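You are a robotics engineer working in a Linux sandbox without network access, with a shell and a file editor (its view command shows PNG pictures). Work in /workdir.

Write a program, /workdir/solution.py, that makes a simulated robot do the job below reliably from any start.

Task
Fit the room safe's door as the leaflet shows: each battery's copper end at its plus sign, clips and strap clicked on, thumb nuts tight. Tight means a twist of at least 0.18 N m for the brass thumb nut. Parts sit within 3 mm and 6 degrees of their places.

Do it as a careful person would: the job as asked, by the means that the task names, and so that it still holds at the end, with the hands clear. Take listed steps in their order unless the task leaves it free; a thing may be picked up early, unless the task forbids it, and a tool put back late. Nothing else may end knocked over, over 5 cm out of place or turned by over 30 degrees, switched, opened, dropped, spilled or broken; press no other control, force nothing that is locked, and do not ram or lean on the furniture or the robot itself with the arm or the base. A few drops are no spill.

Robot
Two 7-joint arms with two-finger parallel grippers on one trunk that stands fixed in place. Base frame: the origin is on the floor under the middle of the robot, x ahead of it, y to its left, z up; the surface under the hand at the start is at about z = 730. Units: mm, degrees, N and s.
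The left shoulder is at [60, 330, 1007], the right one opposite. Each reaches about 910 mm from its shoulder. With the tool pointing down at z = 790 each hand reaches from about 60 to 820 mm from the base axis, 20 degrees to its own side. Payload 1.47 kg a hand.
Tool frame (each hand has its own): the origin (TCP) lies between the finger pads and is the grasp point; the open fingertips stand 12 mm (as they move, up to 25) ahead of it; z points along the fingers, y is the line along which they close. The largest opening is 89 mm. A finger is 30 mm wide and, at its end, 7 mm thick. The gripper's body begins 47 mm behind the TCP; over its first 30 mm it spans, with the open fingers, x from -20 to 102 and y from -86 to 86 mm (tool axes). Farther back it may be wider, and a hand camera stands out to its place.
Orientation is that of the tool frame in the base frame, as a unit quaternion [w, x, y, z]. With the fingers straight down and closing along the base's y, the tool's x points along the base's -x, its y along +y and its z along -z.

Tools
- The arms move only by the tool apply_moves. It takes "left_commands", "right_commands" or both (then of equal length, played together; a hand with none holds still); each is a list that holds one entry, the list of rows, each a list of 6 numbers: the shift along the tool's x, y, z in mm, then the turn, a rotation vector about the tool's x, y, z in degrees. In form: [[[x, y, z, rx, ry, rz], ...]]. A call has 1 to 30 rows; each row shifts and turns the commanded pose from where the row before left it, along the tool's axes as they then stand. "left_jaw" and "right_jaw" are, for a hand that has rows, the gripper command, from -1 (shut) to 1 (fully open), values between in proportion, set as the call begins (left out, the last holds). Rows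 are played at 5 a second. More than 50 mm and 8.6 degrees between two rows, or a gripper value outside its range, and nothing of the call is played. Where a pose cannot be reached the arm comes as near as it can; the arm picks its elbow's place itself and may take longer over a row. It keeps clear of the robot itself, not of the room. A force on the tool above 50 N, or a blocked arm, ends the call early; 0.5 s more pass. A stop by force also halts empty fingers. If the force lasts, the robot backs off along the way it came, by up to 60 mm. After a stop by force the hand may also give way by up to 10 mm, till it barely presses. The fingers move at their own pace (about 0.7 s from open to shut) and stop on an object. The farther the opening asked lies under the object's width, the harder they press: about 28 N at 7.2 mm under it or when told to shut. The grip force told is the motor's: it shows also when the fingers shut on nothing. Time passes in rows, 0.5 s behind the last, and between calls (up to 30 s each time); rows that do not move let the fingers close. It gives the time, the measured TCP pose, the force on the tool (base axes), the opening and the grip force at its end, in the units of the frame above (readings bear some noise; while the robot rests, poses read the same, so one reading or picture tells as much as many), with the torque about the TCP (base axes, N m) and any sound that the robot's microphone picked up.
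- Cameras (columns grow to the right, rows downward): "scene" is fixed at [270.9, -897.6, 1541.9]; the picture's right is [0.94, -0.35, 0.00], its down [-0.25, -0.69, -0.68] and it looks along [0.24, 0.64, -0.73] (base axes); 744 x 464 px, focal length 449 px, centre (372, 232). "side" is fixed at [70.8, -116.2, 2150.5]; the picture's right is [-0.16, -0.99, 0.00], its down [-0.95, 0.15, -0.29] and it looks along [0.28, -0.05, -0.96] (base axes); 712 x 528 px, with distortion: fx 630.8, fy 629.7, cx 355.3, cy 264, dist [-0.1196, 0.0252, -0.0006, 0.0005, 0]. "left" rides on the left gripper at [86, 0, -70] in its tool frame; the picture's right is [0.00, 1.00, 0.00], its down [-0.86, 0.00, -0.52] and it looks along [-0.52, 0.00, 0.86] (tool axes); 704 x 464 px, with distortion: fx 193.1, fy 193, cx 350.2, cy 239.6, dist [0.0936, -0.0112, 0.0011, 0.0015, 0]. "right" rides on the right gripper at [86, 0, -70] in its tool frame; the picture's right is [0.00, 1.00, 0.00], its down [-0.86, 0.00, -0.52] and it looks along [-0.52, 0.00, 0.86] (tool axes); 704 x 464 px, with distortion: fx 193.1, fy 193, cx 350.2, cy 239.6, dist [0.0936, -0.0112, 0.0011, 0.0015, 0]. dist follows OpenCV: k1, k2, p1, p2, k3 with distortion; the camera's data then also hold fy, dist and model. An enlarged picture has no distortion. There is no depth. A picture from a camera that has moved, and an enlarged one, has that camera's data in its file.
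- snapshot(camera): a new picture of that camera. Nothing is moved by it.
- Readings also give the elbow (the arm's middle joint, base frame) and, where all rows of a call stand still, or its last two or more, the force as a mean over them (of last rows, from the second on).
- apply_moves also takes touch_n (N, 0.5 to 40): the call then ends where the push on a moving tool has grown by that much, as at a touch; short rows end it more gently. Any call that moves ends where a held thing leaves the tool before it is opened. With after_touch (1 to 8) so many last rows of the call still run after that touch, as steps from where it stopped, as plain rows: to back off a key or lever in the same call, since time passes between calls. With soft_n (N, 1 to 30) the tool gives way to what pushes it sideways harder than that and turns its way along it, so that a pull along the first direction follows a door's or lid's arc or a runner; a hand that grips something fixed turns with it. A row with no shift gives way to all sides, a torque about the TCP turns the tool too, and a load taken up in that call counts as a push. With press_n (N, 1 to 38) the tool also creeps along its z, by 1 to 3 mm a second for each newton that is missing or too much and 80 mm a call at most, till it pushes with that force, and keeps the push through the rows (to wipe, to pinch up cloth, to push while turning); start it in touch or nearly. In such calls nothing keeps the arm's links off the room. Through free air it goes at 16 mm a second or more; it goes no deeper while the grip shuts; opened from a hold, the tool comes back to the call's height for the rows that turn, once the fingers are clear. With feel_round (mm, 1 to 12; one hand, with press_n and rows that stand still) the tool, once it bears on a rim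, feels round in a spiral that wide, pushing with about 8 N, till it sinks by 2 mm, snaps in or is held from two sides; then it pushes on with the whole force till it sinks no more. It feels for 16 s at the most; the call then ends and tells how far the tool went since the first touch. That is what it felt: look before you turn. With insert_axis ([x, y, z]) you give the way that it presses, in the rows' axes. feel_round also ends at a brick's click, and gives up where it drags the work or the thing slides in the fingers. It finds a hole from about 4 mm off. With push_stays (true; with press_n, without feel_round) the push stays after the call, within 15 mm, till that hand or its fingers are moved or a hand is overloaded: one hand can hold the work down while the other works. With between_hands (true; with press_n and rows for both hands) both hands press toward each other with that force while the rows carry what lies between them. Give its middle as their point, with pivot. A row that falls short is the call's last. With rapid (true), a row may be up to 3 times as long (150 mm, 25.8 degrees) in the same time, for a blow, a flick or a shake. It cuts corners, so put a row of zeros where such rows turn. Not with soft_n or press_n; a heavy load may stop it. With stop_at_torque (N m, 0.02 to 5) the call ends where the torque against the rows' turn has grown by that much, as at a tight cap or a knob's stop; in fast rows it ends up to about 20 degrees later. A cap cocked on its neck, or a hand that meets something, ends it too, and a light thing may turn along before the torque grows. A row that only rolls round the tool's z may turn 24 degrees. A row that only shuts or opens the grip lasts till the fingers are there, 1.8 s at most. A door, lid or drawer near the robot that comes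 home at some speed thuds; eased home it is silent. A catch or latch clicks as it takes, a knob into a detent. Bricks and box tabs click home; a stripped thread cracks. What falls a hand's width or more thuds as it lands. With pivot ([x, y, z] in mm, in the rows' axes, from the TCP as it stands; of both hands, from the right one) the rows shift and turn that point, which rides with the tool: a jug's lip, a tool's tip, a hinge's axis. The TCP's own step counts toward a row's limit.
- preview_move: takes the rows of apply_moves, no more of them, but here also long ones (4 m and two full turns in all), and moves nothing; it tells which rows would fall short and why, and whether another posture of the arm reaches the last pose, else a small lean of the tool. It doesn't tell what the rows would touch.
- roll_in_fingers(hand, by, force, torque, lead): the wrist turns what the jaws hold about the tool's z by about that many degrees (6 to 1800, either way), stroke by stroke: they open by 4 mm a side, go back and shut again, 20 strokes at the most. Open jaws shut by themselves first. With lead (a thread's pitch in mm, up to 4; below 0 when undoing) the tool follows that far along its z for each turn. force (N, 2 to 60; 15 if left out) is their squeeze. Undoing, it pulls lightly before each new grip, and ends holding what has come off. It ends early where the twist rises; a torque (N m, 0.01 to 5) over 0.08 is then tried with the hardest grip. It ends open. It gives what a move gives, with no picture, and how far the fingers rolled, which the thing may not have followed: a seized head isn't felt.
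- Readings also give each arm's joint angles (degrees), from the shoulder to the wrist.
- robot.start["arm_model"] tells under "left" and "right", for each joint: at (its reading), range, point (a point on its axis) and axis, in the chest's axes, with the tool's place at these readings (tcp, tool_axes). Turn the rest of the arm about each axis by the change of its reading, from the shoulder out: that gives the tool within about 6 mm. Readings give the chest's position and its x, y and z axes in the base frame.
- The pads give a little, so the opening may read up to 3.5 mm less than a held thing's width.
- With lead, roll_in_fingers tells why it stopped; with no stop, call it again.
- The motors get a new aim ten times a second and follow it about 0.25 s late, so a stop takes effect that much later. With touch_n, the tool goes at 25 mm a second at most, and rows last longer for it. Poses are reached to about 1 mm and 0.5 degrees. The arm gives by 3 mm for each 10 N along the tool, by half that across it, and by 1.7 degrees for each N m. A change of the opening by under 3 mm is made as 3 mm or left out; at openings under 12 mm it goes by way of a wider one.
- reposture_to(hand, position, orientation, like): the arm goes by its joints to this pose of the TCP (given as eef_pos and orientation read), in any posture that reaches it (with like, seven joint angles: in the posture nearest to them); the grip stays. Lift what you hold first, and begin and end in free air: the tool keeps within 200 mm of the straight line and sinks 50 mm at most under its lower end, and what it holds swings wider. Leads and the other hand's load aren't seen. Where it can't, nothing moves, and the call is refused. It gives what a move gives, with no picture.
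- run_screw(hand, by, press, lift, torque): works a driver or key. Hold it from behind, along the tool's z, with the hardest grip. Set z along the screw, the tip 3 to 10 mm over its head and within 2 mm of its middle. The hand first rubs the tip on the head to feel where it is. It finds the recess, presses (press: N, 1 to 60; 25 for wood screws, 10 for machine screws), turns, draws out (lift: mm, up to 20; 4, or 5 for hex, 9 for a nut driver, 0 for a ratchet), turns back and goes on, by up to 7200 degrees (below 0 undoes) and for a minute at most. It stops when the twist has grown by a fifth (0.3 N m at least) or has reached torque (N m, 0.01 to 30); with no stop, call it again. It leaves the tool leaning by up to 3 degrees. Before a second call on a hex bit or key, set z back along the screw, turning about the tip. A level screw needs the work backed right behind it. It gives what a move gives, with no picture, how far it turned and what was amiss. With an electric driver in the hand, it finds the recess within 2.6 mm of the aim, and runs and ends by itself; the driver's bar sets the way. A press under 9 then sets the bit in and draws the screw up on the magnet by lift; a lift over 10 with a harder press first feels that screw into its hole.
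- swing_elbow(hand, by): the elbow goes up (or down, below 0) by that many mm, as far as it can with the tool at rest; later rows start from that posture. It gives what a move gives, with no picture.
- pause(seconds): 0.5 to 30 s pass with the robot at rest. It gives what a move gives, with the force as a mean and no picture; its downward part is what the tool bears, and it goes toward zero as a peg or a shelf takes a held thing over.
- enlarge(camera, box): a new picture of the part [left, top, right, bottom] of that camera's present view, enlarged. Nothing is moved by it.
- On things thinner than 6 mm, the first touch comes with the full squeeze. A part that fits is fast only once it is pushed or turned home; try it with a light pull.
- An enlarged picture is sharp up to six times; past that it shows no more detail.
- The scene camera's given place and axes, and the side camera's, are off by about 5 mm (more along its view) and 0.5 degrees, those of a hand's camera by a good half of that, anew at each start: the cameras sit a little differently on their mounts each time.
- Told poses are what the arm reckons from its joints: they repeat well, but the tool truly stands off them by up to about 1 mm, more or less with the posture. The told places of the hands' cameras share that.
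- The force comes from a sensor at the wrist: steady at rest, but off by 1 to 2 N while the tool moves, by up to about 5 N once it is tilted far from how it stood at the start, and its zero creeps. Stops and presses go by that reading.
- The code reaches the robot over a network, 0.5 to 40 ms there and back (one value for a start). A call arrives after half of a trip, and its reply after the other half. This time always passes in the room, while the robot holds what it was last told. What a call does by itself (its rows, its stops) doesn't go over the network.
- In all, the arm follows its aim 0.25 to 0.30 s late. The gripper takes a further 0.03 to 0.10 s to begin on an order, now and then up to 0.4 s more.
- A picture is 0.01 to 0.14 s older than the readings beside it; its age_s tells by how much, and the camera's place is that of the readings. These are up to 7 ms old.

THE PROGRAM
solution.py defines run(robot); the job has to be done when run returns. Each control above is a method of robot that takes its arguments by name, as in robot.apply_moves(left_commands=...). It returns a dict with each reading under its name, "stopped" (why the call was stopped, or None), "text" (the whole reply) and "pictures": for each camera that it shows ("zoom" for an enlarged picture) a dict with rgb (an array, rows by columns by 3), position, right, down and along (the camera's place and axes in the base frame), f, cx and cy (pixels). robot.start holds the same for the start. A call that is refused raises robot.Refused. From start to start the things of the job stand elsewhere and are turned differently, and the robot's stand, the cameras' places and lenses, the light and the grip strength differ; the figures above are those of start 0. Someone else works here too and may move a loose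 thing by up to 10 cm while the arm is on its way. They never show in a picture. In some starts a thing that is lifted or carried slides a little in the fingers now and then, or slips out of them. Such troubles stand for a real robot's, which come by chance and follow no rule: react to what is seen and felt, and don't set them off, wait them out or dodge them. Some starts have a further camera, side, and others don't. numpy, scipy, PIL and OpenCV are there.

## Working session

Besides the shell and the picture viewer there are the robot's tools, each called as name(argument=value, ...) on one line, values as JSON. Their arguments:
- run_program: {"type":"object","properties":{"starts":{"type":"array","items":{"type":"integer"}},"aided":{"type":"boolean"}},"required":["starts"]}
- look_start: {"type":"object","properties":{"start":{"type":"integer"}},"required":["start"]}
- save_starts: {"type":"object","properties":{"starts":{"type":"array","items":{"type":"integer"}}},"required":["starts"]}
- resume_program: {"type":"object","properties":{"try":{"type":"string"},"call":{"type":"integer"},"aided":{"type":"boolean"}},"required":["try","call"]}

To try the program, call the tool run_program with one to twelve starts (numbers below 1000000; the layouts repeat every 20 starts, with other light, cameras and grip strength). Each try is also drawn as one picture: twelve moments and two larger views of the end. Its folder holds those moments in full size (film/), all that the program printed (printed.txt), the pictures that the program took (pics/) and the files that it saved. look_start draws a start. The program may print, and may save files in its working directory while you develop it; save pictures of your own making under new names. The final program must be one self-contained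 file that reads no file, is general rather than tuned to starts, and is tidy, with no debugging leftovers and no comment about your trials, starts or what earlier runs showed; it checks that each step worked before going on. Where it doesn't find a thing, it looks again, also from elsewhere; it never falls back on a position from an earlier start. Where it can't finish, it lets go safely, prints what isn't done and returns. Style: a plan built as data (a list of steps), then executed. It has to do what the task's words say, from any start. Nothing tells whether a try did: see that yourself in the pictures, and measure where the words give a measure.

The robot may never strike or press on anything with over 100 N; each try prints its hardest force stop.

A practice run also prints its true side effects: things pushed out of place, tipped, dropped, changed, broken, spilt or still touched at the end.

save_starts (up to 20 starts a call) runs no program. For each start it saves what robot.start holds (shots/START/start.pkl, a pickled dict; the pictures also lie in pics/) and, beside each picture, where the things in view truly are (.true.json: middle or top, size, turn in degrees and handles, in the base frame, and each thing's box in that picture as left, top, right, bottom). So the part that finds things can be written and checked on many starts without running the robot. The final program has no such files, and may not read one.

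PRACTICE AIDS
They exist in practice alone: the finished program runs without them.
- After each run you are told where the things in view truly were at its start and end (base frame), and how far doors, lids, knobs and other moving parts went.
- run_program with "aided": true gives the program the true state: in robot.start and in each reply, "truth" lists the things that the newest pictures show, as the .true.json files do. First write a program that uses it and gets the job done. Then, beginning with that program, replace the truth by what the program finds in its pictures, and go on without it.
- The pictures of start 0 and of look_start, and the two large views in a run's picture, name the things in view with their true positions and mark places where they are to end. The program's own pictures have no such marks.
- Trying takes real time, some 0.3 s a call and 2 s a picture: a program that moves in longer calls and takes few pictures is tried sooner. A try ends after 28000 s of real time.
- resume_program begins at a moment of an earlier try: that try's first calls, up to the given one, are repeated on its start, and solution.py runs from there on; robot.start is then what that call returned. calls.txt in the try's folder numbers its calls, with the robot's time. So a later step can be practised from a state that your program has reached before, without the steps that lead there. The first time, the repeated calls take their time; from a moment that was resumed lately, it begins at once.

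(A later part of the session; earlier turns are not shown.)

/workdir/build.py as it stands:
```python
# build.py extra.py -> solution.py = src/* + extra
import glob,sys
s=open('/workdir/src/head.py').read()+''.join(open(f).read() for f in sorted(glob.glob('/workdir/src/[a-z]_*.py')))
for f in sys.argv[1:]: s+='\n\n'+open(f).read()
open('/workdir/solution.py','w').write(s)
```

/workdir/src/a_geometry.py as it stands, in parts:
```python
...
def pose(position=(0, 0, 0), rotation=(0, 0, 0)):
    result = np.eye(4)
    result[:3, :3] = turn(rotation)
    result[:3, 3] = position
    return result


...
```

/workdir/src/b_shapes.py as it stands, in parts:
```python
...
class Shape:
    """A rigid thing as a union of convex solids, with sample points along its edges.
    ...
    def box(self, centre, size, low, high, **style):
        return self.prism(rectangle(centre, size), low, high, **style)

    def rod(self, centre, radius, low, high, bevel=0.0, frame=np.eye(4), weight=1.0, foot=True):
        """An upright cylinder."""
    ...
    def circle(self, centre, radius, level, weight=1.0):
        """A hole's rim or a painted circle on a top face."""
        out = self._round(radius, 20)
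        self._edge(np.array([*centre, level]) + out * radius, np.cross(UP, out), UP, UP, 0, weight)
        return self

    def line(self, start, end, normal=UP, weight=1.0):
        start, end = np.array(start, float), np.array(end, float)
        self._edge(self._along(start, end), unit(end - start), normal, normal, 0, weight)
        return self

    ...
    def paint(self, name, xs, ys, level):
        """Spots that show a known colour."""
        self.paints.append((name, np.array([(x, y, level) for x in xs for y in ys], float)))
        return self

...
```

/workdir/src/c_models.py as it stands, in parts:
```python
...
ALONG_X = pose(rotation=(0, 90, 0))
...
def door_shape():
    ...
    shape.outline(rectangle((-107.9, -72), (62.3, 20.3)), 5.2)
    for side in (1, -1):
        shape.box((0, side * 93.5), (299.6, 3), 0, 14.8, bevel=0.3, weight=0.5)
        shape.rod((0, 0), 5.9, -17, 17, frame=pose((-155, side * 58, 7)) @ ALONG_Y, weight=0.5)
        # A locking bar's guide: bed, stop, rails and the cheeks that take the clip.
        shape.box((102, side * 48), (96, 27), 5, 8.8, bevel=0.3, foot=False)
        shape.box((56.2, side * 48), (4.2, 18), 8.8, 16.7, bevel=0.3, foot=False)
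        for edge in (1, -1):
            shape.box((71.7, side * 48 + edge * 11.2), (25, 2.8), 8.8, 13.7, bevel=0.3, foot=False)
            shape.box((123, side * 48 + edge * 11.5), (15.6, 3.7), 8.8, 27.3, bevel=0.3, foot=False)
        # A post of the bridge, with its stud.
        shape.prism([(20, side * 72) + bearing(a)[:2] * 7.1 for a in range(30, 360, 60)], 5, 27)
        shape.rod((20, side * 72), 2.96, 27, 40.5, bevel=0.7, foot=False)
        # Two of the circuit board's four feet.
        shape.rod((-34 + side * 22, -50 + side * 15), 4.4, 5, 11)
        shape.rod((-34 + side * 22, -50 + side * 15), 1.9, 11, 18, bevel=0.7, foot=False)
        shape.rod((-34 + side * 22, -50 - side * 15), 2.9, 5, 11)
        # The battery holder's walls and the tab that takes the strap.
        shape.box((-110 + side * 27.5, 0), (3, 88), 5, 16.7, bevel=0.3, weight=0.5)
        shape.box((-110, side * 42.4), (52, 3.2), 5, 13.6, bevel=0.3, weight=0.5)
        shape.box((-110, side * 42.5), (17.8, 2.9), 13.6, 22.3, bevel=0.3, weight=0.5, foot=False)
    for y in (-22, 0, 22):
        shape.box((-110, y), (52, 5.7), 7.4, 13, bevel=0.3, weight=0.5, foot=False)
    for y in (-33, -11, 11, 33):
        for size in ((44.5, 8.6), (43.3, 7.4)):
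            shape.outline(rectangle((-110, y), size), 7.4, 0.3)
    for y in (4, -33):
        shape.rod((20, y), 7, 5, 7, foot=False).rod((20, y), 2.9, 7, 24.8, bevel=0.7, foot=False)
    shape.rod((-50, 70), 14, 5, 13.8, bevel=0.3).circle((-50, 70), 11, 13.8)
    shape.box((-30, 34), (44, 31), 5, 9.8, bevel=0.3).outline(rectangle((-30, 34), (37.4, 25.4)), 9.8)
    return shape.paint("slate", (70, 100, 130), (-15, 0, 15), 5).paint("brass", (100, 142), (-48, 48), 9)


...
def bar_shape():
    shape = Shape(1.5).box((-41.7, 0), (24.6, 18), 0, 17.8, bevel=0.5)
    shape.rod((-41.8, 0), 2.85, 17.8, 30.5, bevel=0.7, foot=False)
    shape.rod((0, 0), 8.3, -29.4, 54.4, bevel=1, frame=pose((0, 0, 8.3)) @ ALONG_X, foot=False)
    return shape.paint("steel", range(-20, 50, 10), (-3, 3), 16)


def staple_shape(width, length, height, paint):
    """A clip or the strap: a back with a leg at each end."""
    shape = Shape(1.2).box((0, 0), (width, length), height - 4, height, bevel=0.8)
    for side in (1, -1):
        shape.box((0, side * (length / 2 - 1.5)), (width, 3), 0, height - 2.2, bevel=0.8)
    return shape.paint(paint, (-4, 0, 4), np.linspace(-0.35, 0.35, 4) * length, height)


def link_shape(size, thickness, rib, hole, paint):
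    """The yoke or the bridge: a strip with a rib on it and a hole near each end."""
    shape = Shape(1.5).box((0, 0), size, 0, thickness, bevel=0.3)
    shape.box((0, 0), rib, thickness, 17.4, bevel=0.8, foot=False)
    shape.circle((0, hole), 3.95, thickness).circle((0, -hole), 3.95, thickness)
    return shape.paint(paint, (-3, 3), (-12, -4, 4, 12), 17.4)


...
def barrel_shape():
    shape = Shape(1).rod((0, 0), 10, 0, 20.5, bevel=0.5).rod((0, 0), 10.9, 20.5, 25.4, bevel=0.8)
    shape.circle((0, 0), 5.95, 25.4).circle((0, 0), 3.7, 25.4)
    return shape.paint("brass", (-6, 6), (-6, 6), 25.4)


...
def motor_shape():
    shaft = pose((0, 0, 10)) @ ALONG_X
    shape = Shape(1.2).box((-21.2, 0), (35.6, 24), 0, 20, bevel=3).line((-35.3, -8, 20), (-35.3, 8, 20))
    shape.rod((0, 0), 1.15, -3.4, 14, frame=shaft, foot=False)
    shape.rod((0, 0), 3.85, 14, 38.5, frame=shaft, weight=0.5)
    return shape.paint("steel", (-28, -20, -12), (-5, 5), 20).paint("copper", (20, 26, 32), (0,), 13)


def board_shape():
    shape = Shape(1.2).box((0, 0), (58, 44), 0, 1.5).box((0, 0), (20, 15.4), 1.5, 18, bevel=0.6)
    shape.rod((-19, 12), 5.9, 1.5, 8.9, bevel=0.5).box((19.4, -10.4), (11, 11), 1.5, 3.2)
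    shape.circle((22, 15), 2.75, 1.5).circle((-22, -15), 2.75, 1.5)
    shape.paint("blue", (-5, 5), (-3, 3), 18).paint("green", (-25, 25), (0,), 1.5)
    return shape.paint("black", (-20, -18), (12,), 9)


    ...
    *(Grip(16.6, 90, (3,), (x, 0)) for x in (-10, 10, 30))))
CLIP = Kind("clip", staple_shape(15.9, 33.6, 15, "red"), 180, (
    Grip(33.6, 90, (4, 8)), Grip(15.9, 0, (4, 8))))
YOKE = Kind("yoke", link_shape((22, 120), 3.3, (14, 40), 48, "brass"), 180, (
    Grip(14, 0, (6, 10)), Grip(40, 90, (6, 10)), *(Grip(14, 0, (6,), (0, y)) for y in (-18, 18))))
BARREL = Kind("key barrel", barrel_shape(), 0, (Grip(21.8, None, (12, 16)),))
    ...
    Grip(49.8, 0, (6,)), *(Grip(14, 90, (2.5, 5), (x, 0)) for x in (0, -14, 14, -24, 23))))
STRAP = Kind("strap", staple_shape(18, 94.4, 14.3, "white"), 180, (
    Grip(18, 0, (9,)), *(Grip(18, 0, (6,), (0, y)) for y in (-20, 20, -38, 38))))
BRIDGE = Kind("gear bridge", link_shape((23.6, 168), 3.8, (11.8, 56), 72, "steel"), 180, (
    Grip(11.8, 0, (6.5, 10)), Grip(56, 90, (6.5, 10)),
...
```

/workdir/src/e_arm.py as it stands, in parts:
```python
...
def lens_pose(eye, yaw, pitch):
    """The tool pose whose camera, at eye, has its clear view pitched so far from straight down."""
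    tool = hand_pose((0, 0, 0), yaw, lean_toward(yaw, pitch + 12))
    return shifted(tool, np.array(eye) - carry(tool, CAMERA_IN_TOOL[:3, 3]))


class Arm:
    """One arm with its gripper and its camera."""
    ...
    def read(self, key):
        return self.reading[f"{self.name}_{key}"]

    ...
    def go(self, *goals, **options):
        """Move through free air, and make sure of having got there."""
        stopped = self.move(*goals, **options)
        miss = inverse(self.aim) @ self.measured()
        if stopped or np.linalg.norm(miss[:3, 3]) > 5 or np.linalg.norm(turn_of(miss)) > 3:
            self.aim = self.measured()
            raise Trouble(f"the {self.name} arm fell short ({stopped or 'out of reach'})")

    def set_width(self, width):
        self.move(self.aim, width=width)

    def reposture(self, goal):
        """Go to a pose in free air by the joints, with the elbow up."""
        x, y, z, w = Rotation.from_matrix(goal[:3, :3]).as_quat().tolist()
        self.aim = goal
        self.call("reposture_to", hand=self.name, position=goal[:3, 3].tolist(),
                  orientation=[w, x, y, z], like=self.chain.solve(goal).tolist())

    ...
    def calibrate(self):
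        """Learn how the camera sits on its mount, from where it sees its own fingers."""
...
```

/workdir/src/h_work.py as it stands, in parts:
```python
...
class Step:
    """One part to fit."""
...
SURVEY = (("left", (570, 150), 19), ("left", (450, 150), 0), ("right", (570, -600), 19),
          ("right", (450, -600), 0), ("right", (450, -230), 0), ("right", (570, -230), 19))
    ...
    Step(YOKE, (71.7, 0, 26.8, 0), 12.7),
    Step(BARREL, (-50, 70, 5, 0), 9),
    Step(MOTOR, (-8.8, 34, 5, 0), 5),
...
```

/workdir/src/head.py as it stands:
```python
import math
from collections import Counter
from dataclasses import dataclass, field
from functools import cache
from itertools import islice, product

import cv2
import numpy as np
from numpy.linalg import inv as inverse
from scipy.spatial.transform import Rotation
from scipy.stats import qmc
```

```bash
cd /workdir && python - <<'E'
import re
s=open('src/c_models.py').read()
def rep(a,b):
    global s
    assert a in s,a
    s=s.replace(a,b)
rep("(25, 2.8), 8.8, 13.7,","(25, 2.95), 8.8, 13.9,")
rep("side * 48 + edge * 11.5), (15.6, 3.7), 8.8, 27.3,","side * 48 + edge * 11.45), (15.35, 3.85), 8.8, 27.6,")
rep("(52, 3.2), 5, 13.6,","(52, 3.3), 5, 13.8,")
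rep("(17.8, 2.9), 13.6, 22.3,","(18, 2.9), 13.8, 22.3,")
rep("(52, 5.7), 7.4, 13,","(52, 5.7), 7.4, 13.8,")
rep(".rod((20, y), 2.9, 7, 24.8,",".rod((20, y), 2.95, 7, 24.6,")
rep("shape.rod((-50, 70), 14, 5, 13.8, bevel=0.3).circle((-50, 70), 11, 13.8)","shape.rod((-52, 72), 13.95, 5, 13.7, bevel=0.3).circle((-52, 72), 10.35, 13.7)")
rep("""    shape = Shape(1.5).box((-41.7, 0), (24.6, 18), 0, 17.8, bevel=0.5)
    shape.rod((-41.8, 0), 2.85, 17.8, 30.5, bevel=0.7, foot=False)
    shape.rod((0, 0), 8.3, -29.4, 54.4, bevel=1, frame=pose((0, 0, 8.3)) @ ALONG_X, foot=False)
""","""    shape = Shape(1.5).box((-41.6, 0), (24.8, 18), 0, 18, bevel=1)
    shape.rod((-42, 0), 2.92, 18, 30.3, bevel=0.7, foot=False)
    shape.rod((0, 0), 8.95, -29.2, 53.6, bevel=1.5, frame=pose((0, 0, 9)) @ ALONG_X, foot=False)
""")
rep('''def staple_shape(width, length, height, paint):
    """A clip or the strap: a back with a leg at each end."""
    shape = Shape(1.2).box((0, 0), (width, length), height - 4, height, bevel=0.8)
    for side in (1, -1):
        shape.box((0, side * (length / 2 - 1.5)), (width, 3), 0, height - 2.2, bevel=0.8)
''','''def staple_shape(width, length, height, back, paint):
    """A clip or the strap: a back with a leg at each end."""
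    shape = Shape(1.2).box((0, 0), (width, length), height - back, height, bevel=1)
    for side in (1, -1):
        shape.box((0, side * (length / 2 - 1.6)), (width, 3.2), 0, height - 2.5, bevel=1)
''')
rep("staple_shape(15.9, 33.6, 15, \"red\")","staple_shape(15.3, 33.6, 15.4, 5.25, \"red\")")
rep("staple_shape(18, 94.4, 14.3, \"white\")","staple_shape(18, 95.1, 13.8, 4, \"white\")")
rep("shape.box((0, 0), rib, thickness, 17.4, bevel=0.8, foot=False)","shape.box((0, 0), rib, thickness, 17, bevel=0.8, foot=False)")
rep("shape.circle((0, hole), 3.95, thickness).circle((0, -hole), 3.95, thickness)","shape.circle((0, hole), 4.1, thickness).circle((0, -hole), 4.1, thickness)")
rep("(-12, -4, 4, 12), 17.4)","(-12, -4, 4, 12), 17)")
rep("link_shape((22, 120), 3.3, (14, 40), 48,","link_shape((21.4, 119.5), 3.9, (14, 39.7), 48,")
rep("link_shape((23.6, 168), 3.8, (11.8, 56), 72,","link_shape((23.2, 167.1), 3.75, (12, 55.3), 72,")
rep("""Shape(1).rod((0, 0), 10, 0, 20.5, bevel=0.5).rod((0, 0), 10.9, 20.5, 25.4, bevel=0.8)
    shape.circle((0, 0), 5.95, 25.4).circle((0, 0), 3.7, 25.4)
    return shape.paint("brass", (-6, 6), (-6, 6), 25.4)""","""Shape(1).rod((0, 0), 10.1, 0, 19.6, bevel=0.5).rod((0, 0), 10.8, 19.6, 25, bevel=0.8)
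    shape.circle((0, 0), 5.95, 25).circle((0, 0), 3.7, 25)
    return shape.paint("brass", (-6, 6), (-6, 6), 25)""")
rep("""    shape = Shape(1.2).box((-21.2, 0), (35.6, 24), 0, 20, bevel=3).line((-35.3, -8, 20), (-35.3, 8, 20))
    shape.rod((0, 0), 1.15, -3.4, 14, frame=shaft, foot=False)
    shape.rod((0, 0), 3.85, 14, 38.5, frame=shaft, weight=0.5)""","""    shape = Shape(1.2).box((-20.6, 0), (32.8, 24), 0, 20, bevel=3.5)
    shape.box((-38.1, 0), (2.3, 21.8), 1, 19, bevel=1)
    shape.rod((0, 0), 1.1, -4.2, 14.5, frame=shaft, foot=False)
    shape.rod((0, 0), 3.95, 14.5, 38.5, frame=shaft, weight=0.5)""")
rep("(20, 15.4), 1.5, 18","(19.8, 16), 1.5, 18")
open('src/c_models.py','w').write(s)
s=open('src/h_work.py').read()
rep("Step(BARREL, (-50, 70, 5, 0), 9)","Step(BARREL, (-52, 72, 5, 0), 9)")
open('src/h_work.py','w').write(s)
E
cat > x_survey.py <<'E'
import pickle
def run(robot):
    arms={n:Arm(robot,n) for n in ('left','right')}; last=None; out=[]
    for name,(x,y),pitch in SURVEY:
        arm,tool=arms[name],lens_pose((x,y,1190),0,pitch)
        if arm is not last:
            if last: last.go(last.berth)
            arm.reposture(tool); arm.calibrate(); arm.set_width(89)
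        else: arm.go(tool)
        data=robot.enlarge(camera=name,box=list(Arm.CLEAR_VIEW))['pictures']['zoom']
        d={k:v for k,v in data.items() if k!='rgb'}; d.update(mount=arm.mount,width=arm.read('width'),hand=name,jpg=cv2.imencode('.png',data['rgb'])[1])
        out.append(d); pickle.dump(d,open(f'p{len(out)}.pkl','wb')); last=arm
    print('done',arm.reading['time'])
E
python build.py x_survey.py; python -c "import solution"
```

```text
(no output)
```

run_program(starts=[1,2,3,4,6,8,9,10,12,16,18,19])

```text
start 1: the program ran to its end; ended at 24 s after 23 calls; force stops 0; side effects: none; picture: runs/013_start1/film.png
truly, at the start (base frame, mm): safe door middle [437.0, -167.0, 750.0], turned -177.0 degrees; locking bar middle [319.0, -688.0, 745.0], turned 151.0 degrees; locking bar middle [412.0, -310.0, 745.0], turned -174.0 degrees; yoke middle [491.0, -545.0, 738.0], turned 50.0 degrees; large gear middle [318.0, 123.0, 738.0], turned 152.0 degrees; small gear middle [414.0, 108.0, 738.0], turned 50.0 degrees; worm motor middle [350.0, 232.0, 740.0], turned 110.0 degrees; circuit board middle [476.0, 238.0, 739.0], turned 91.0 degrees; key barrel middle [388.0, 160.0, 743.0], turned 73.0 degrees; double-a battery middle [354.0, -7.0, 737.0], turned -84.0 degrees; double-a battery middle [413.0, 30.0, 737.0], turned 141.0 degrees; double-a battery middle [662.0, 67.0, 737.0], turned -63.0 degrees; double-a battery middle [503.0, -22.0, 737.0], turned -33.0 degrees; gear bridge middle [529.0, -380.0, 738.0], turned -89.0 degrees; guide clip middle [334.0, -499.0, 737.0], turned 119.0 degrees; guide clip middle [484.0, -646.0, 737.0], turned -97.0 degrees
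truly, at the end (base frame, mm): safe door middle [437.0, -167.0, 750.0], turned -177.0 degrees; locking bar middle [319.0, -688.0, 745.0], turned 151.0 degrees; locking bar middle [412.0, -310.0, 745.0], turned -174.0 degrees; yoke middle [491.0, -545.0, 738.0], turned 50.0 degrees; large gear middle [318.0, 123.0, 738.0], turned 152.0 degrees; small gear middle [414.0, 108.0, 738.0], turned 50.0 degrees; worm motor middle [350.0, 232.0, 740.0], turned 110.0 degrees; circuit board middle [476.0, 238.0, 739.0], turned 91.0 degrees; key barrel middle [388.0, 160.0, 743.0], turned 73.0 degrees; double-a battery middle [354.0, -7.0, 737.0], turned -84.0 degrees; double-a battery middle [413.0, 30.0, 737.0], turned 141.0 degrees; double-a battery middle [662.0, 67.0, 737.0], turned -63.0 degrees; double-a battery middle [503.0, -22.0, 737.0], turned -33.0 degrees; gear bridge middle [529.0, -380.0, 738.0], turned -89.0 degrees; guide clip middle [334.0, -499.0, 737.0], turned 119.0 degrees; guide clip middle [484.0, -646.0, 737.0], turned -97.0 degrees
done 23.6

start 2: the program ran to its end; ended at 24 s after 23 calls; force stops 0; side effects: none; picture: runs/013_start2/film.png
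truly, at the start (base frame, mm): safe door middle [468.0, -217.0, 750.0], turned -99.0 degrees; locking bar middle [477.0, -497.0, 745.0], turned -70.0 degrees; locking bar middle [411.0, -502.0, 745.0], turned -107.0 degrees; yoke middle [735.0, -559.0, 738.0], turned 151.0 degrees; large gear middle [368.0, 243.0, 738.0], turned 5.0 degrees; small gear middle [372.0, -8.0, 738.0], turned 152.0 degrees; worm motor middle [668.0, -118.0, 740.0], turned 82.0 degrees; circuit board middle [451.0, 211.0, 739.0], turned 13.0 degrees; key barrel middle [395.0, 86.0, 743.0], turned -55.0 degrees; double-a battery middle [561.0, 118.0, 737.0], turned -163.0 degrees; double-a battery middle [449.0, 32.0, 737.0], turned 0.0 degrees; double-a battery middle [589.0, 53.0, 743.0], turned -90.0 degrees; double-a battery middle [631.0, -35.0, 737.0], turned 8.0 degrees; gear bridge middle [537.0, -533.0, 738.0], turned -3.0 degrees; guide clip middle [339.0, -564.0, 737.0], turned -174.0 degrees; guide clip middle [449.0, -598.0, 737.0], turned 49.0 degrees
truly, at the end (base frame, mm): safe door middle [468.0, -217.0, 750.0], turned -99.0 degrees; locking bar middle [477.0, -497.0, 745.0], turned -70.0 degrees; locking bar middle [411.0, -502.0, 745.0], turned -107.0 degrees; yoke middle [735.0, -559.0, 738.0], turned 151.0 degrees; large gear middle [368.0, 243.0, 738.0], turned 5.0 degrees; small gear middle [372.0, -8.0, 738.0], turned 152.0 degrees; worm motor middle [668.0, -118.0, 740.0], turned 82.0 degrees; circuit board middle [451.0, 211.0, 739.0], turned 13.0 degrees; key barrel middle [395.0, 86.0, 743.0], turned -55.0 degrees; double-a battery middle [561.0, 118.0, 737.0], turned -163.0 degrees; double-a battery middle [449.0, 32.0, 737.0], turned 0.0 degrees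; double-a battery middle [589.0, 53.0, 743.0], turned -90.0 degrees; double-a battery middle [631.0, -35.0, 737.0], turned 8.0 degrees; gear bridge middle [537.0, -533.0, 738.0], turned -3.0 degrees; guide clip middle [339.0, -564.0, 737.0], turned -174.0 degrees; guide clip middle [449.0, -598.0, 737.0], turned 49.0 degrees
done 24.1

start 3: the program ran to its end; ended at 24 s after 23 calls; force stops 0; side effects: none; picture: runs/013_start3/film.png
truly, at the start (base frame, mm): safe door middle [443.0, -259.0, 750.0], turned -90.0 degrees; locking bar middle [315.0, -515.0, 745.0], turned -64.0 degrees; locking bar middle [453.0, -740.0, 745.0], turned -70.0 degrees; yoke middle [444.0, -513.0, 738.0], turned 179.0 degrees; large gear middle [290.0, -128.0, 738.0], turned 75.0 degrees; small gear middle [573.0, -221.0, 738.0], turned 91.0 degrees; worm motor middle [292.0, -198.0, 740.0], turned -7.0 degrees; circuit board middle [392.0, 111.0, 739.0], turned -55.0 degrees; key barrel middle [395.0, -27.0, 743.0], turned -13.0 degrees; double-a battery middle [476.0, 9.0, 743.0], turned -92.0 degrees; double-a battery middle [509.0, 8.0, 743.0], turned -92.0 degrees; double-a battery middle [592.0, -78.0, 737.0], turned 63.0 degrees; double-a battery middle [645.0, 25.0, 737.0], turned -105.0 degrees; gear bridge middle [623.0, -676.0, 738.0], turned 67.0 degrees; guide clip middle [292.0, -603.0, 737.0], turned 80.0 degrees; guide clip middle [354.0, -635.0, 737.0], turned 14.0 degrees
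truly, at the end (base frame, mm): safe door middle [443.0, -259.0, 750.0], turned -90.0 degrees; locking bar middle [315.0, -515.0, 745.0], turned -64.0 degrees; locking bar middle [453.0, -740.0, 745.0], turned -70.0 degrees; yoke middle [444.0, -513.0, 738.0], turned 179.0 degrees; large gear middle [290.0, -128.0, 738.0], turned 75.0 degrees; small gear middle [573.0, -221.0, 738.0], turned 91.0 degrees; worm motor middle [292.0, -198.0, 740.0], turned -7.0 degrees; circuit board middle [392.0, 111.0, 739.0], turned -55.0 degrees; key barrel middle [395.0, -27.0, 743.0], turned -13.0 degrees; double-a battery middle [476.0, 9.0, 743.0], turned -92.0 degrees; double-a battery middle [509.0, 8.0, 743.0], turned -92.0 degrees; double-a battery middle [592.0, -78.0, 737.0], turned 63.0 degrees; double-a battery middle [645.0, 25.0, 737.0], turned -105.0 degrees; gear bridge middle [623.0, -676.0, 738.0], turned 67.0 degrees; guide clip middle [292.0, -603.0, 737.0], turned 80.0 degrees; guide clip middle [354.0, -635.0, 737.0], turned 14.0 degrees
done 24.1

start 4: the program ran to its end; ended at 24 s after 23 calls; force stops 0; side effects: none; picture: runs/013_start4/film.png
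truly, at the start (base frame, mm): safe door middle [478.0, -225.0, 750.0], turned -84.0 degrees; locking bar middle [407.0, -493.0, 745.0], turned -168.0 degrees; locking bar middle [598.0, -569.0, 745.0], turned 118.0 degrees; yoke middle [439.0, -644.0, 738.0], turned -96.0 degrees; large gear middle [461.0, 44.0, 738.0], turned -77.0 degrees; small gear middle [336.0, -91.0, 738.0], turned -78.0 degrees; worm motor middle [659.0, 179.0, 740.0], turned 109.0 degrees; circuit board middle [369.0, 114.0, 739.0], turned -78.0 degrees; key barrel middle [444.0, 236.0, 743.0], turned -45.0 degrees; double-a battery middle [529.0, 74.0, 743.0], turned -97.0 degrees; double-a battery middle [459.0, -18.0, 737.0], turned -156.0 degrees; double-a battery middle [624.0, -23.0, 737.0], turned 20.0 degrees; double-a battery middle [721.0, 48.0, 737.0], turned 16.0 degrees; gear bridge middle [647.0, -175.0, 738.0], turned -11.0 degrees; guide clip middle [479.0, -549.0, 737.0], turned -56.0 degrees; guide clip middle [551.0, -487.0, 737.0], turned -105.0 degrees
truly, at the end (base frame, mm): safe door middle [478.0, -225.0, 750.0], turned -84.0 degrees; locking bar middle [407.0, -493.0, 745.0], turned -168.0 degrees; locking bar middle [598.0, -569.0, 745.0], turned 118.0 degrees; yoke middle [439.0, -644.0, 738.0], turned -96.0 degrees; large gear middle [461.0, 44.0, 738.0], turned -77.0 degrees; small gear middle [336.0, -91.0, 738.0], turned -78.0 degrees; worm motor middle [659.0, 179.0, 740.0], turned 109.0 degrees; circuit board middle [369.0, 114.0, 739.0], turned -78.0 degrees; key barrel middle [444.0, 236.0, 743.0], turned -45.0 degrees; double-a battery middle [529.0, 74.0, 743.0], turned -97.0 degrees; double-a battery middle [459.0, -18.0, 737.0], turned -156.0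 degrees; double-a battery middle [624.0, -23.0, 737.0], turned 20.0 degrees; double-a battery middle [721.0, 48.0, 737.0], turned 16.0 degrees; gear bridge middle [647.0, -175.0, 738.0], turned -11.0 degrees; guide clip middle [479.0, -549.0, 737.0], turned -56.0 degrees; guide clip middle [551.0, -487.0, 737.0], turned -105.0 degrees
done 23.8

start 6: the program ran to its end; ended at 25 s after 23 calls; force stops 0; side effects: none; picture: runs/013_start6/film.png
truly, at the start (base frame, mm): safe door middle [393.0, -159.0, 750.0], turned -90.0 degrees; locking bar middle [238.0, -215.0, 745.0], turned 88.0 degrees; locking bar middle [547.0, -524.0, 745.0], turned -79.0 degrees; yoke middle [300.0, -428.0, 738.0], turned -163.0 degrees; large gear middle [247.0, -29.0, 738.0], turned 110.0 degrees; small gear middle [342.0, 118.0, 738.0], turned -16.0 degrees; worm motor middle [364.0, 239.0, 740.0], turned -171.0 degrees; circuit board middle [272.0, 248.0, 739.0], turned -115.0 degrees; key barrel middle [229.0, -114.0, 743.0], turned -126.0 degrees; double-a battery middle [259.0, 151.0, 737.0], turned -134.0 degrees; double-a battery middle [499.0, 51.0, 737.0], turned -7.0 degrees; double-a battery middle [635.0, 141.0, 737.0], turned 89.0 degrees; double-a battery middle [543.0, -1.0, 737.0], turned 55.0 degrees; gear bridge middle [395.0, -469.0, 738.0], turned 2.0 degrees; guide clip middle [326.0, -534.0, 737.0], turned -28.0 degrees; guide clip middle [353.0, -604.0, 737.0], turned 179.0 degrees
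truly, at the end (base frame, mm): safe door middle [393.0, -159.0, 750.0], turned -90.0 degrees; locking bar middle [238.0, -215.0, 745.0], turned 88.0 degrees; locking bar middle [547.0, -524.0, 745.0], turned -79.0 degrees; yoke middle [300.0, -428.0, 738.0], turned -163.0 degrees; large gear middle [247.0, -29.0, 738.0], turned 110.0 degrees; small gear middle [342.0, 118.0, 738.0], turned -16.0 degrees; worm motor middle [364.0, 239.0, 740.0], turned -171.0 degrees; circuit board middle [272.0, 248.0, 739.0], turned -115.0 degrees; key barrel middle [229.0, -114.0, 743.0], turned -126.0 degrees; double-a battery middle [259.0, 151.0, 737.0], turned -134.0 degrees; double-a battery middle [499.0, 51.0, 737.0], turned -7.0 degrees; double-a battery middle [635.0, 141.0, 737.0], turned 89.0 degrees; double-a battery middle [543.0, -1.0, 737.0], turned 55.0 degrees; gear bridge middle [395.0, -469.0, 738.0], turned 2.0 degrees; guide clip middle [326.0, -534.0, 737.0], turned -28.0 degrees; guide clip middle [353.0, -604.0, 737.0], turned 179.0 degrees
done 25.0

start 8: the program ran to its end; ended at 24 s after 23 calls; force stops 0; side effects: none; picture: runs/013_start8/film.png
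truly, at the start (base frame, mm): safe door middle [390.0, -336.0, 750.0], turned 15.0 degrees; locking bar middle [341.0, -769.0, 745.0], turned -59.0 degrees; locking bar middle [266.0, -562.0, 745.0], turned -88.0 degrees; yoke middle [415.0, -579.0, 738.0], turned 86.0 degrees; large gear middle [322.0, -47.0, 738.0], turned -70.0 degrees; small gear middle [305.0, -139.0, 738.0], turned 180.0 degrees; worm motor middle [341.0, 71.0, 740.0], turned 103.0 degrees; circuit board middle [469.0, 129.0, 739.0], turned 28.0 degrees; key barrel middle [571.0, 134.0, 743.0], turned 21.0 degrees; double-a battery middle [424.0, -47.0, 743.0], turned -90.0 degrees; double-a battery middle [418.0, -132.0, 737.0], turned -97.0 degrees; double-a battery middle [563.0, -129.0, 737.0], turned 67.0 degrees; double-a battery middle [501.0, -122.0, 737.0], turned 14.0 degrees; gear bridge middle [499.0, -748.0, 738.0], turned -89.0 degrees; guide clip middle [240.0, -790.0, 737.0], turned -67.0 degrees; guide clip middle [319.0, -654.0, 737.0], turned -133.0 degrees
truly, at the end (base frame, mm): safe door middle [390.0, -336.0, 750.0], turned 15.0 degrees; locking bar middle [341.0, -769.0, 745.0], turned -59.0 degrees; locking bar middle [266.0, -562.0, 745.0], turned -88.0 degrees; yoke middle [415.0, -579.0, 738.0], turned 86.0 degrees; large gear middle [322.0, -47.0, 738.0], turned -70.0 degrees; small gear middle [305.0, -139.0, 738.0], turned 180.0 degrees; worm motor middle [341.0, 71.0, 740.0], turned 103.0 degrees; circuit board middle [469.0, 129.0, 739.0], turned 28.0 degrees; key barrel middle [571.0, 134.0, 743.0], turned 21.0 degrees; double-a battery middle [424.0, -47.0, 743.0], turned -90.0 degrees; double-a battery middle [418.0, -132.0, 737.0], turned -97.0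 degrees; double-a battery middle [563.0, -129.0, 737.0], turned 67.0 degrees; double-a battery middle [501.0, -122.0, 737.0], turned 14.0 degrees; gear bridge middle [499.0, -748.0, 738.0], turned -89.0 degrees; guide clip middle [240.0, -790.0, 737.0], turned -67.0 degrees; guide clip middle [319.0, -654.0, 737.0], turned -133.0 degrees
done 23.5

start 9: the program ran to its end; ended at 25 s after 23 calls; force stops 0; side effects: none; picture: runs/013_start9/film.png
truly, at the start (base frame, mm): safe door middle [487.0, -172.0, 750.0], turned -89.0 degrees; locking bar middle [360.0, -279.0, 745.0], turned 93.0 degrees; locking bar middle [471.0, -523.0, 745.0], turned 46.0 degrees; yoke middle [582.0, -547.0, 738.0], turned 174.0 degrees; large gear middle [636.0, -67.0, 738.0], turned -171.0 degrees; small gear middle [574.0, 276.0, 738.0], turned 32.0 degrees; worm motor middle [345.0, -40.0, 740.0], turned 104.0 degrees; circuit board middle [353.0, 61.0, 739.0], turned -10.0 degrees; key barrel middle [368.0, 271.0, 743.0], turned 142.0 degrees; double-a battery middle [481.0, 127.0, 737.0], turned 57.0 degrees; double-a battery middle [417.0, 149.0, 737.0], turned 117.0 degrees; double-a battery middle [684.0, 194.0, 737.0], turned 173.0 degrees; double-a battery middle [735.0, 175.0, 737.0], turned 87.0 degrees; gear bridge middle [759.0, -507.0, 738.0], turned 59.0 degrees; guide clip middle [503.0, -639.0, 737.0], turned 0.0 degrees; guide clip middle [336.0, -571.0, 737.0], turned -174.0 degrees
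truly, at the end (base frame, mm): safe door middle [487.0, -172.0, 750.0], turned -89.0 degrees; locking bar middle [360.0, -279.0, 745.0], turned 93.0 degrees; locking bar middle [471.0, -523.0, 745.0], turned 46.0 degrees; yoke middle [582.0, -547.0, 738.0], turned 174.0 degrees; large gear middle [636.0, -67.0, 738.0], turned -171.0 degrees; small gear middle [574.0, 276.0, 738.0], turned 32.0 degrees; worm motor middle [345.0, -40.0, 740.0], turned 104.0 degrees; circuit board middle [353.0, 61.0, 739.0], turned -10.0 degrees; key barrel middle [368.0, 271.0, 743.0], turned 142.0 degrees; double-a battery middle [481.0, 127.0, 737.0], turned 57.0 degrees; double-a battery middle [417.0, 149.0, 737.0], turned 117.0 degrees; double-a battery middle [684.0, 194.0, 737.0], turned 173.0 degrees; double-a battery middle [735.0, 175.0, 737.0], turned 87.0 degrees; gear bridge middle [759.0, -507.0, 738.0], turned 59.0 degrees; guide clip middle [503.0, -639.0, 737.0], turned 0.0 degrees; guide clip middle [336.0, -571.0, 737.0], turned -174.0 degrees
done 25.0

start 10: the program ran to its end; ended at 25 s after 23 calls; force stops 0; side effects: none; picture: runs/013_start10/film.png
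truly, at the start (base frame, mm): safe door middle [518.0, -248.0, 750.0], turned -101.0 degrees; locking bar middle [412.0, -491.0, 745.0], turned 141.0 degrees; locking bar middle [348.0, -339.0, 745.0], turned -66.0 degrees; yoke middle [506.0, -654.0, 738.0], turned 44.0 degrees; large gear middle [397.0, 16.0, 738.0], turned 167.0 degrees; small gear middle [349.0, 164.0, 738.0], turned 62.0 degrees; worm motor middle [339.0, -210.0, 740.0], turned 153.0 degrees; circuit board middle [482.0, 156.0, 739.0], turned 102.0 degrees; key barrel middle [592.0, -43.0, 743.0], turned -92.0 degrees; double-a battery middle [524.0, 53.0, 743.0], turned -90.0 degrees; double-a battery middle [557.0, 53.0, 743.0], turned -90.0 degrees; double-a battery middle [727.0, 135.0, 737.0], turned -15.0 degrees; double-a battery middle [662.0, -30.0, 737.0], turned -114.0 degrees; gear bridge middle [714.0, -587.0, 738.0], turned -28.0 degrees; guide clip middle [350.0, -630.0, 737.0], turned 72.0 degrees; guide clip middle [416.0, -702.0, 737.0], turned -129.0 degrees
truly, at the end (base frame, mm): safe door middle [518.0, -248.0, 750.0], turned -101.0 degrees; locking bar middle [412.0, -491.0, 745.0], turned 141.0 degrees; locking bar middle [348.0, -339.0, 745.0], turned -66.0 degrees; yoke middle [506.0, -654.0, 738.0], turned 44.0 degrees; large gear middle [397.0, 16.0, 738.0], turned 167.0 degrees; small gear middle [349.0, 164.0, 738.0], turned 62.0 degrees; worm motor middle [339.0, -210.0, 740.0], turned 153.0 degrees; circuit board middle [482.0, 156.0, 739.0], turned 102.0 degrees; key barrel middle [592.0, -43.0, 743.0], turned -92.0 degrees; double-a battery middle [524.0, 53.0, 743.0], turned -90.0 degrees; double-a battery middle [557.0, 53.0, 743.0], turned -90.0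 degrees; double-a battery middle [727.0, 135.0, 737.0], turned -15.0 degrees; double-a battery middle [662.0, -30.0, 737.0], turned -114.0 degrees; gear bridge middle [714.0, -587.0, 738.0], turned -28.0 degrees; guide clip middle [350.0, -630.0, 737.0], turned 72.0 degrees; guide clip middle [416.0, -702.0, 737.0], turned -129.0 degrees
done 24.6

start 12: the program ran to its end; ended at 24 s after 23 calls; force stops 0; side effects: none; picture: runs/013_start12/film.png
truly, at the start (base frame, mm): safe door middle [469.0, -237.0, 750.0], turned -92.0 degrees; locking bar middle [342.0, -386.0, 745.0], turned 93.0 degrees; locking bar middle [467.0, -449.0, 745.0], turned -155.0 degrees; yoke middle [558.0, -520.0, 738.0], turned -83.0 degrees; large gear middle [540.0, 199.0, 738.0], turned -122.0 degrees; small gear middle [369.0, -17.0, 738.0], turned -30.0 degrees; worm motor middle [383.0, 192.0, 740.0], turned -147.0 degrees; circuit board middle [483.0, 90.0, 739.0], turned -87.0 degrees; key barrel middle [341.0, 72.0, 743.0], turned 32.0 degrees; double-a battery middle [548.0, 29.0, 743.0], turned -90.0 degrees; double-a battery middle [581.0, 29.0, 743.0], turned -90.0 degrees; double-a battery middle [648.0, -136.0, 737.0], turned 65.0 degrees; double-a battery middle [652.0, -52.0, 737.0], turned -172.0 degrees; gear bridge middle [537.0, -675.0, 738.0], turned 2.0 degrees; guide clip middle [336.0, -561.0, 737.0], turned 68.0 degrees; guide clip middle [475.0, -668.0, 737.0], turned 174.0 degrees
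truly, at the end (base frame, mm): safe door middle [469.0, -237.0, 750.0], turned -92.0 degrees; locking bar middle [342.0, -386.0, 745.0], turned 93.0 degrees; locking bar middle [467.0, -449.0, 745.0], turned -155.0 degrees; yoke middle [558.0, -520.0, 738.0], turned -83.0 degrees; large gear middle [540.0, 199.0, 738.0], turned -122.0 degrees; small gear middle [369.0, -17.0, 738.0], turned -30.0 degrees; worm motor middle [383.0, 192.0, 740.0], turned -147.0 degrees; circuit board middle [483.0, 90.0, 739.0], turned -87.0 degrees; key barrel middle [341.0, 72.0, 743.0], turned 32.0 degrees; double-a battery middle [548.0, 29.0, 743.0], turned -90.0 degrees; double-a battery middle [581.0, 29.0, 743.0], turned -90.0 degrees; double-a battery middle [648.0, -136.0, 737.0], turned 65.0 degrees; double-a battery middle [652.0, -52.0, 737.0], turned -172.0 degrees; gear bridge middle [537.0, -675.0, 738.0], turned 2.0 degrees; guide clip middle [336.0, -561.0, 737.0], turned 68.0 degrees; guide clip middle [475.0, -668.0, 737.0], turned 174.0 degrees
done 24.4

start 16: the program ran to its end; ended at 24 s after 23 calls; force stops 0; side effects: none; picture: runs/013_start16/film.png
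truly, at the start (base frame, mm): safe door middle [462.0, -216.0, 750.0], turned -94.0 degrees; locking bar middle [669.0, -521.0, 745.0], turned 14.0 degrees; locking bar middle [369.0, -518.0, 745.0], turned -120.0 degrees; yoke middle [489.0, -552.0, 738.0], turned 30.0 degrees; large gear middle [312.0, -364.0, 738.0], turned -174.0 degrees; small gear middle [320.0, -244.0, 738.0], turned -4.0 degrees; worm motor middle [600.0, -105.0, 740.0], turned -92.0 degrees; circuit board middle [405.0, 157.0, 739.0], turned 6.0 degrees; key barrel middle [705.0, 119.0, 743.0], turned -23.0 degrees; double-a battery middle [351.0, -1.0, 737.0], turned -30.0 degrees; double-a battery middle [499.0, 53.0, 737.0], turned 15.0 degrees; double-a battery middle [558.0, 8.0, 743.0], turned -88.0 degrees; double-a battery middle [694.0, 36.0, 737.0], turned -102.0 degrees; gear bridge middle [580.0, -552.0, 738.0], turned -4.0 degrees; guide clip middle [344.0, -721.0, 737.0], turned -44.0 degrees; guide clip middle [386.0, -643.0, 737.0], turned -76.0 degrees
truly, at the end (base frame, mm): safe door middle [462.0, -216.0, 750.0], turned -94.0 degrees; locking bar middle [669.0, -521.0, 745.0], turned 14.0 degrees; locking bar middle [369.0, -518.0, 745.0], turned -120.0 degrees; yoke middle [489.0, -552.0, 738.0], turned 30.0 degrees; large gear middle [312.0, -364.0, 738.0], turned -174.0 degrees; small gear middle [320.0, -244.0, 738.0], turned -4.0 degrees; worm motor middle [600.0, -105.0, 740.0], turned -92.0 degrees; circuit board middle [405.0, 157.0, 739.0], turned 6.0 degrees; key barrel middle [705.0, 119.0, 743.0], turned -23.0 degrees; double-a battery middle [351.0, -1.0, 737.0], turned -30.0 degrees; double-a battery middle [499.0, 53.0, 737.0], turned 15.0 degrees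; double-a battery middle [558.0, 8.0, 743.0], turned -88.0 degrees; double-a battery middle [694.0, 36.0, 737.0], turned -102.0 degrees; gear bridge middle [580.0, -552.0, 738.0], turned -4.0 degrees; guide clip middle [344.0, -721.0, 737.0], turned -44.0 degrees; guide clip middle [386.0, -643.0, 737.0], turned -76.0 degrees
done 23.9

start 18: the program ran to its end; ended at 25 s after 23 calls; force stops 0; side effects: none; picture: runs/013_start18/film.png
truly, at the start (base frame, mm): safe door middle [493.0, -159.0, 750.0], turned -90.0 degrees; locking bar middle [410.0, -621.0, 745.0], turned 80.0 degrees; locking bar middle [573.0, -387.0, 745.0], turned 174.0 degrees; yoke middle [644.0, -206.0, 738.0], turned 151.0 degrees; large gear middle [427.0, 194.0, 738.0], turned -35.0 degrees; small gear middle [429.0, 293.0, 738.0], turned 23.0 degrees; worm motor middle [344.0, -49.0, 740.0], turned -120.0 degrees; circuit board middle [694.0, 302.0, 739.0], turned -28.0 degrees; key barrel middle [367.0, 50.0, 743.0], turned -169.0 degrees; double-a battery middle [505.0, 96.0, 743.0], turned -113.0 degrees; double-a battery middle [560.0, 199.0, 737.0], turned -18.0 degrees; double-a battery middle [652.0, 56.0, 737.0], turned -74.0 degrees; double-a battery middle [719.0, 97.0, 737.0], turned -43.0 degrees; gear bridge middle [403.0, -462.0, 738.0], turned -10.0 degrees; guide clip middle [333.0, -531.0, 737.0], turned -112.0 degrees; guide clip middle [577.0, -435.0, 737.0], turned 109.0 degrees
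truly, at the end (base frame, mm): safe door middle [493.0, -159.0, 750.0], turned -90.0 degrees; locking bar middle [410.0, -621.0, 745.0], turned 80.0 degrees; locking bar middle [573.0, -387.0, 745.0], turned 174.0 degrees; yoke middle [644.0, -206.0, 738.0], turned 151.0 degrees; large gear middle [427.0, 194.0, 738.0], turned -35.0 degrees; small gear middle [429.0, 293.0, 738.0], turned 23.0 degrees; worm motor middle [344.0, -49.0, 740.0], turned -120.0 degrees; circuit board middle [694.0, 302.0, 739.0], turned -28.0 degrees; key barrel middle [367.0, 50.0, 743.0], turned -169.0 degrees; double-a battery middle [505.0, 96.0, 743.0], turned -113.0 degrees; double-a battery middle [560.0, 199.0, 737.0], turned -18.0 degrees; double-a battery middle [652.0, 56.0, 737.0], turned -74.0 degrees; double-a battery middle [719.0, 97.0, 737.0], turned -43.0 degrees; gear bridge middle [403.0, -462.0, 738.0], turned -10.0 degrees; guide clip middle [333.0, -531.0, 737.0], turned -112.0 degrees; guide clip middle [577.0, -435.0, 737.0], turned 109.0 degrees
done 25.3

start 19: the program ran to its end; ended at 23 s after 23 calls; force stops 0; side effects: none; picture: runs/013_start19/film.png
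truly, at the start (base frame, mm): safe door middle [381.0, -293.0, 750.0], turned -88.0 degrees; locking bar middle [233.0, -521.0, 745.0], turned -67.0 degrees; locking bar middle [482.0, -743.0, 745.0], turned 100.0 degrees; yoke middle [346.0, -721.0, 738.0], turned -96.0 degrees; large gear middle [232.0, -248.0, 738.0], turned 63.0 degrees; small gear middle [226.0, -89.0, 738.0], turned 168.0 degrees; worm motor middle [292.0, 141.0, 740.0], turned 147.0 degrees; circuit board middle [424.0, 135.0, 739.0], turned 85.0 degrees; key barrel middle [519.0, -124.0, 743.0], turned -7.0 degrees; double-a battery middle [249.0, 40.0, 737.0], turned -55.0 degrees; double-a battery middle [509.0, -80.0, 737.0], turned 0.0 degrees; double-a battery middle [375.0, -73.0, 743.0], turned -103.0 degrees; double-a battery middle [585.0, -10.0, 737.0], turned 130.0 degrees; gear bridge middle [438.0, -512.0, 738.0], turned -86.0 degrees; guide clip middle [239.0, -816.0, 737.0], turned 108.0 degrees; guide clip middle [313.0, -792.0, 737.0], turned -123.0 degrees
truly, at the end (base frame, mm): safe door middle [381.0, -293.0, 750.0], turned -88.0 degrees; locking bar middle [233.0, -521.0, 745.0], turned -67.0 degrees; locking bar middle [482.0, -743.0, 745.0], turned 100.0 degrees; yoke middle [346.0, -721.0, 738.0], turned -96.0 degrees; large gear middle [232.0, -248.0, 738.0], turned 63.0 degrees; small gear middle [226.0, -89.0, 738.0], turned 168.0 degrees; worm motor middle [292.0, 141.0, 740.0], turned 147.0 degrees; circuit board middle [424.0, 135.0, 739.0], turned 85.0 degrees; key barrel middle [519.0, -124.0, 743.0], turned -7.0 degrees; double-a battery middle [249.0, 40.0, 737.0], turned -55.0 degrees; double-a battery middle [509.0, -80.0, 737.0], turned 0.0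 degrees; double-a battery middle [375.0, -73.0, 743.0], turned -103.0 degrees; double-a battery middle [585.0, -10.0, 737.0], turned 130.0 degrees; gear bridge middle [438.0, -512.0, 738.0], turned -86.0 degrees; guide clip middle [239.0, -816.0, 737.0], turned 108.0 degrees; guide clip middle [313.0, -792.0, 737.0], turned -123.0 degrees
done 23.0
```

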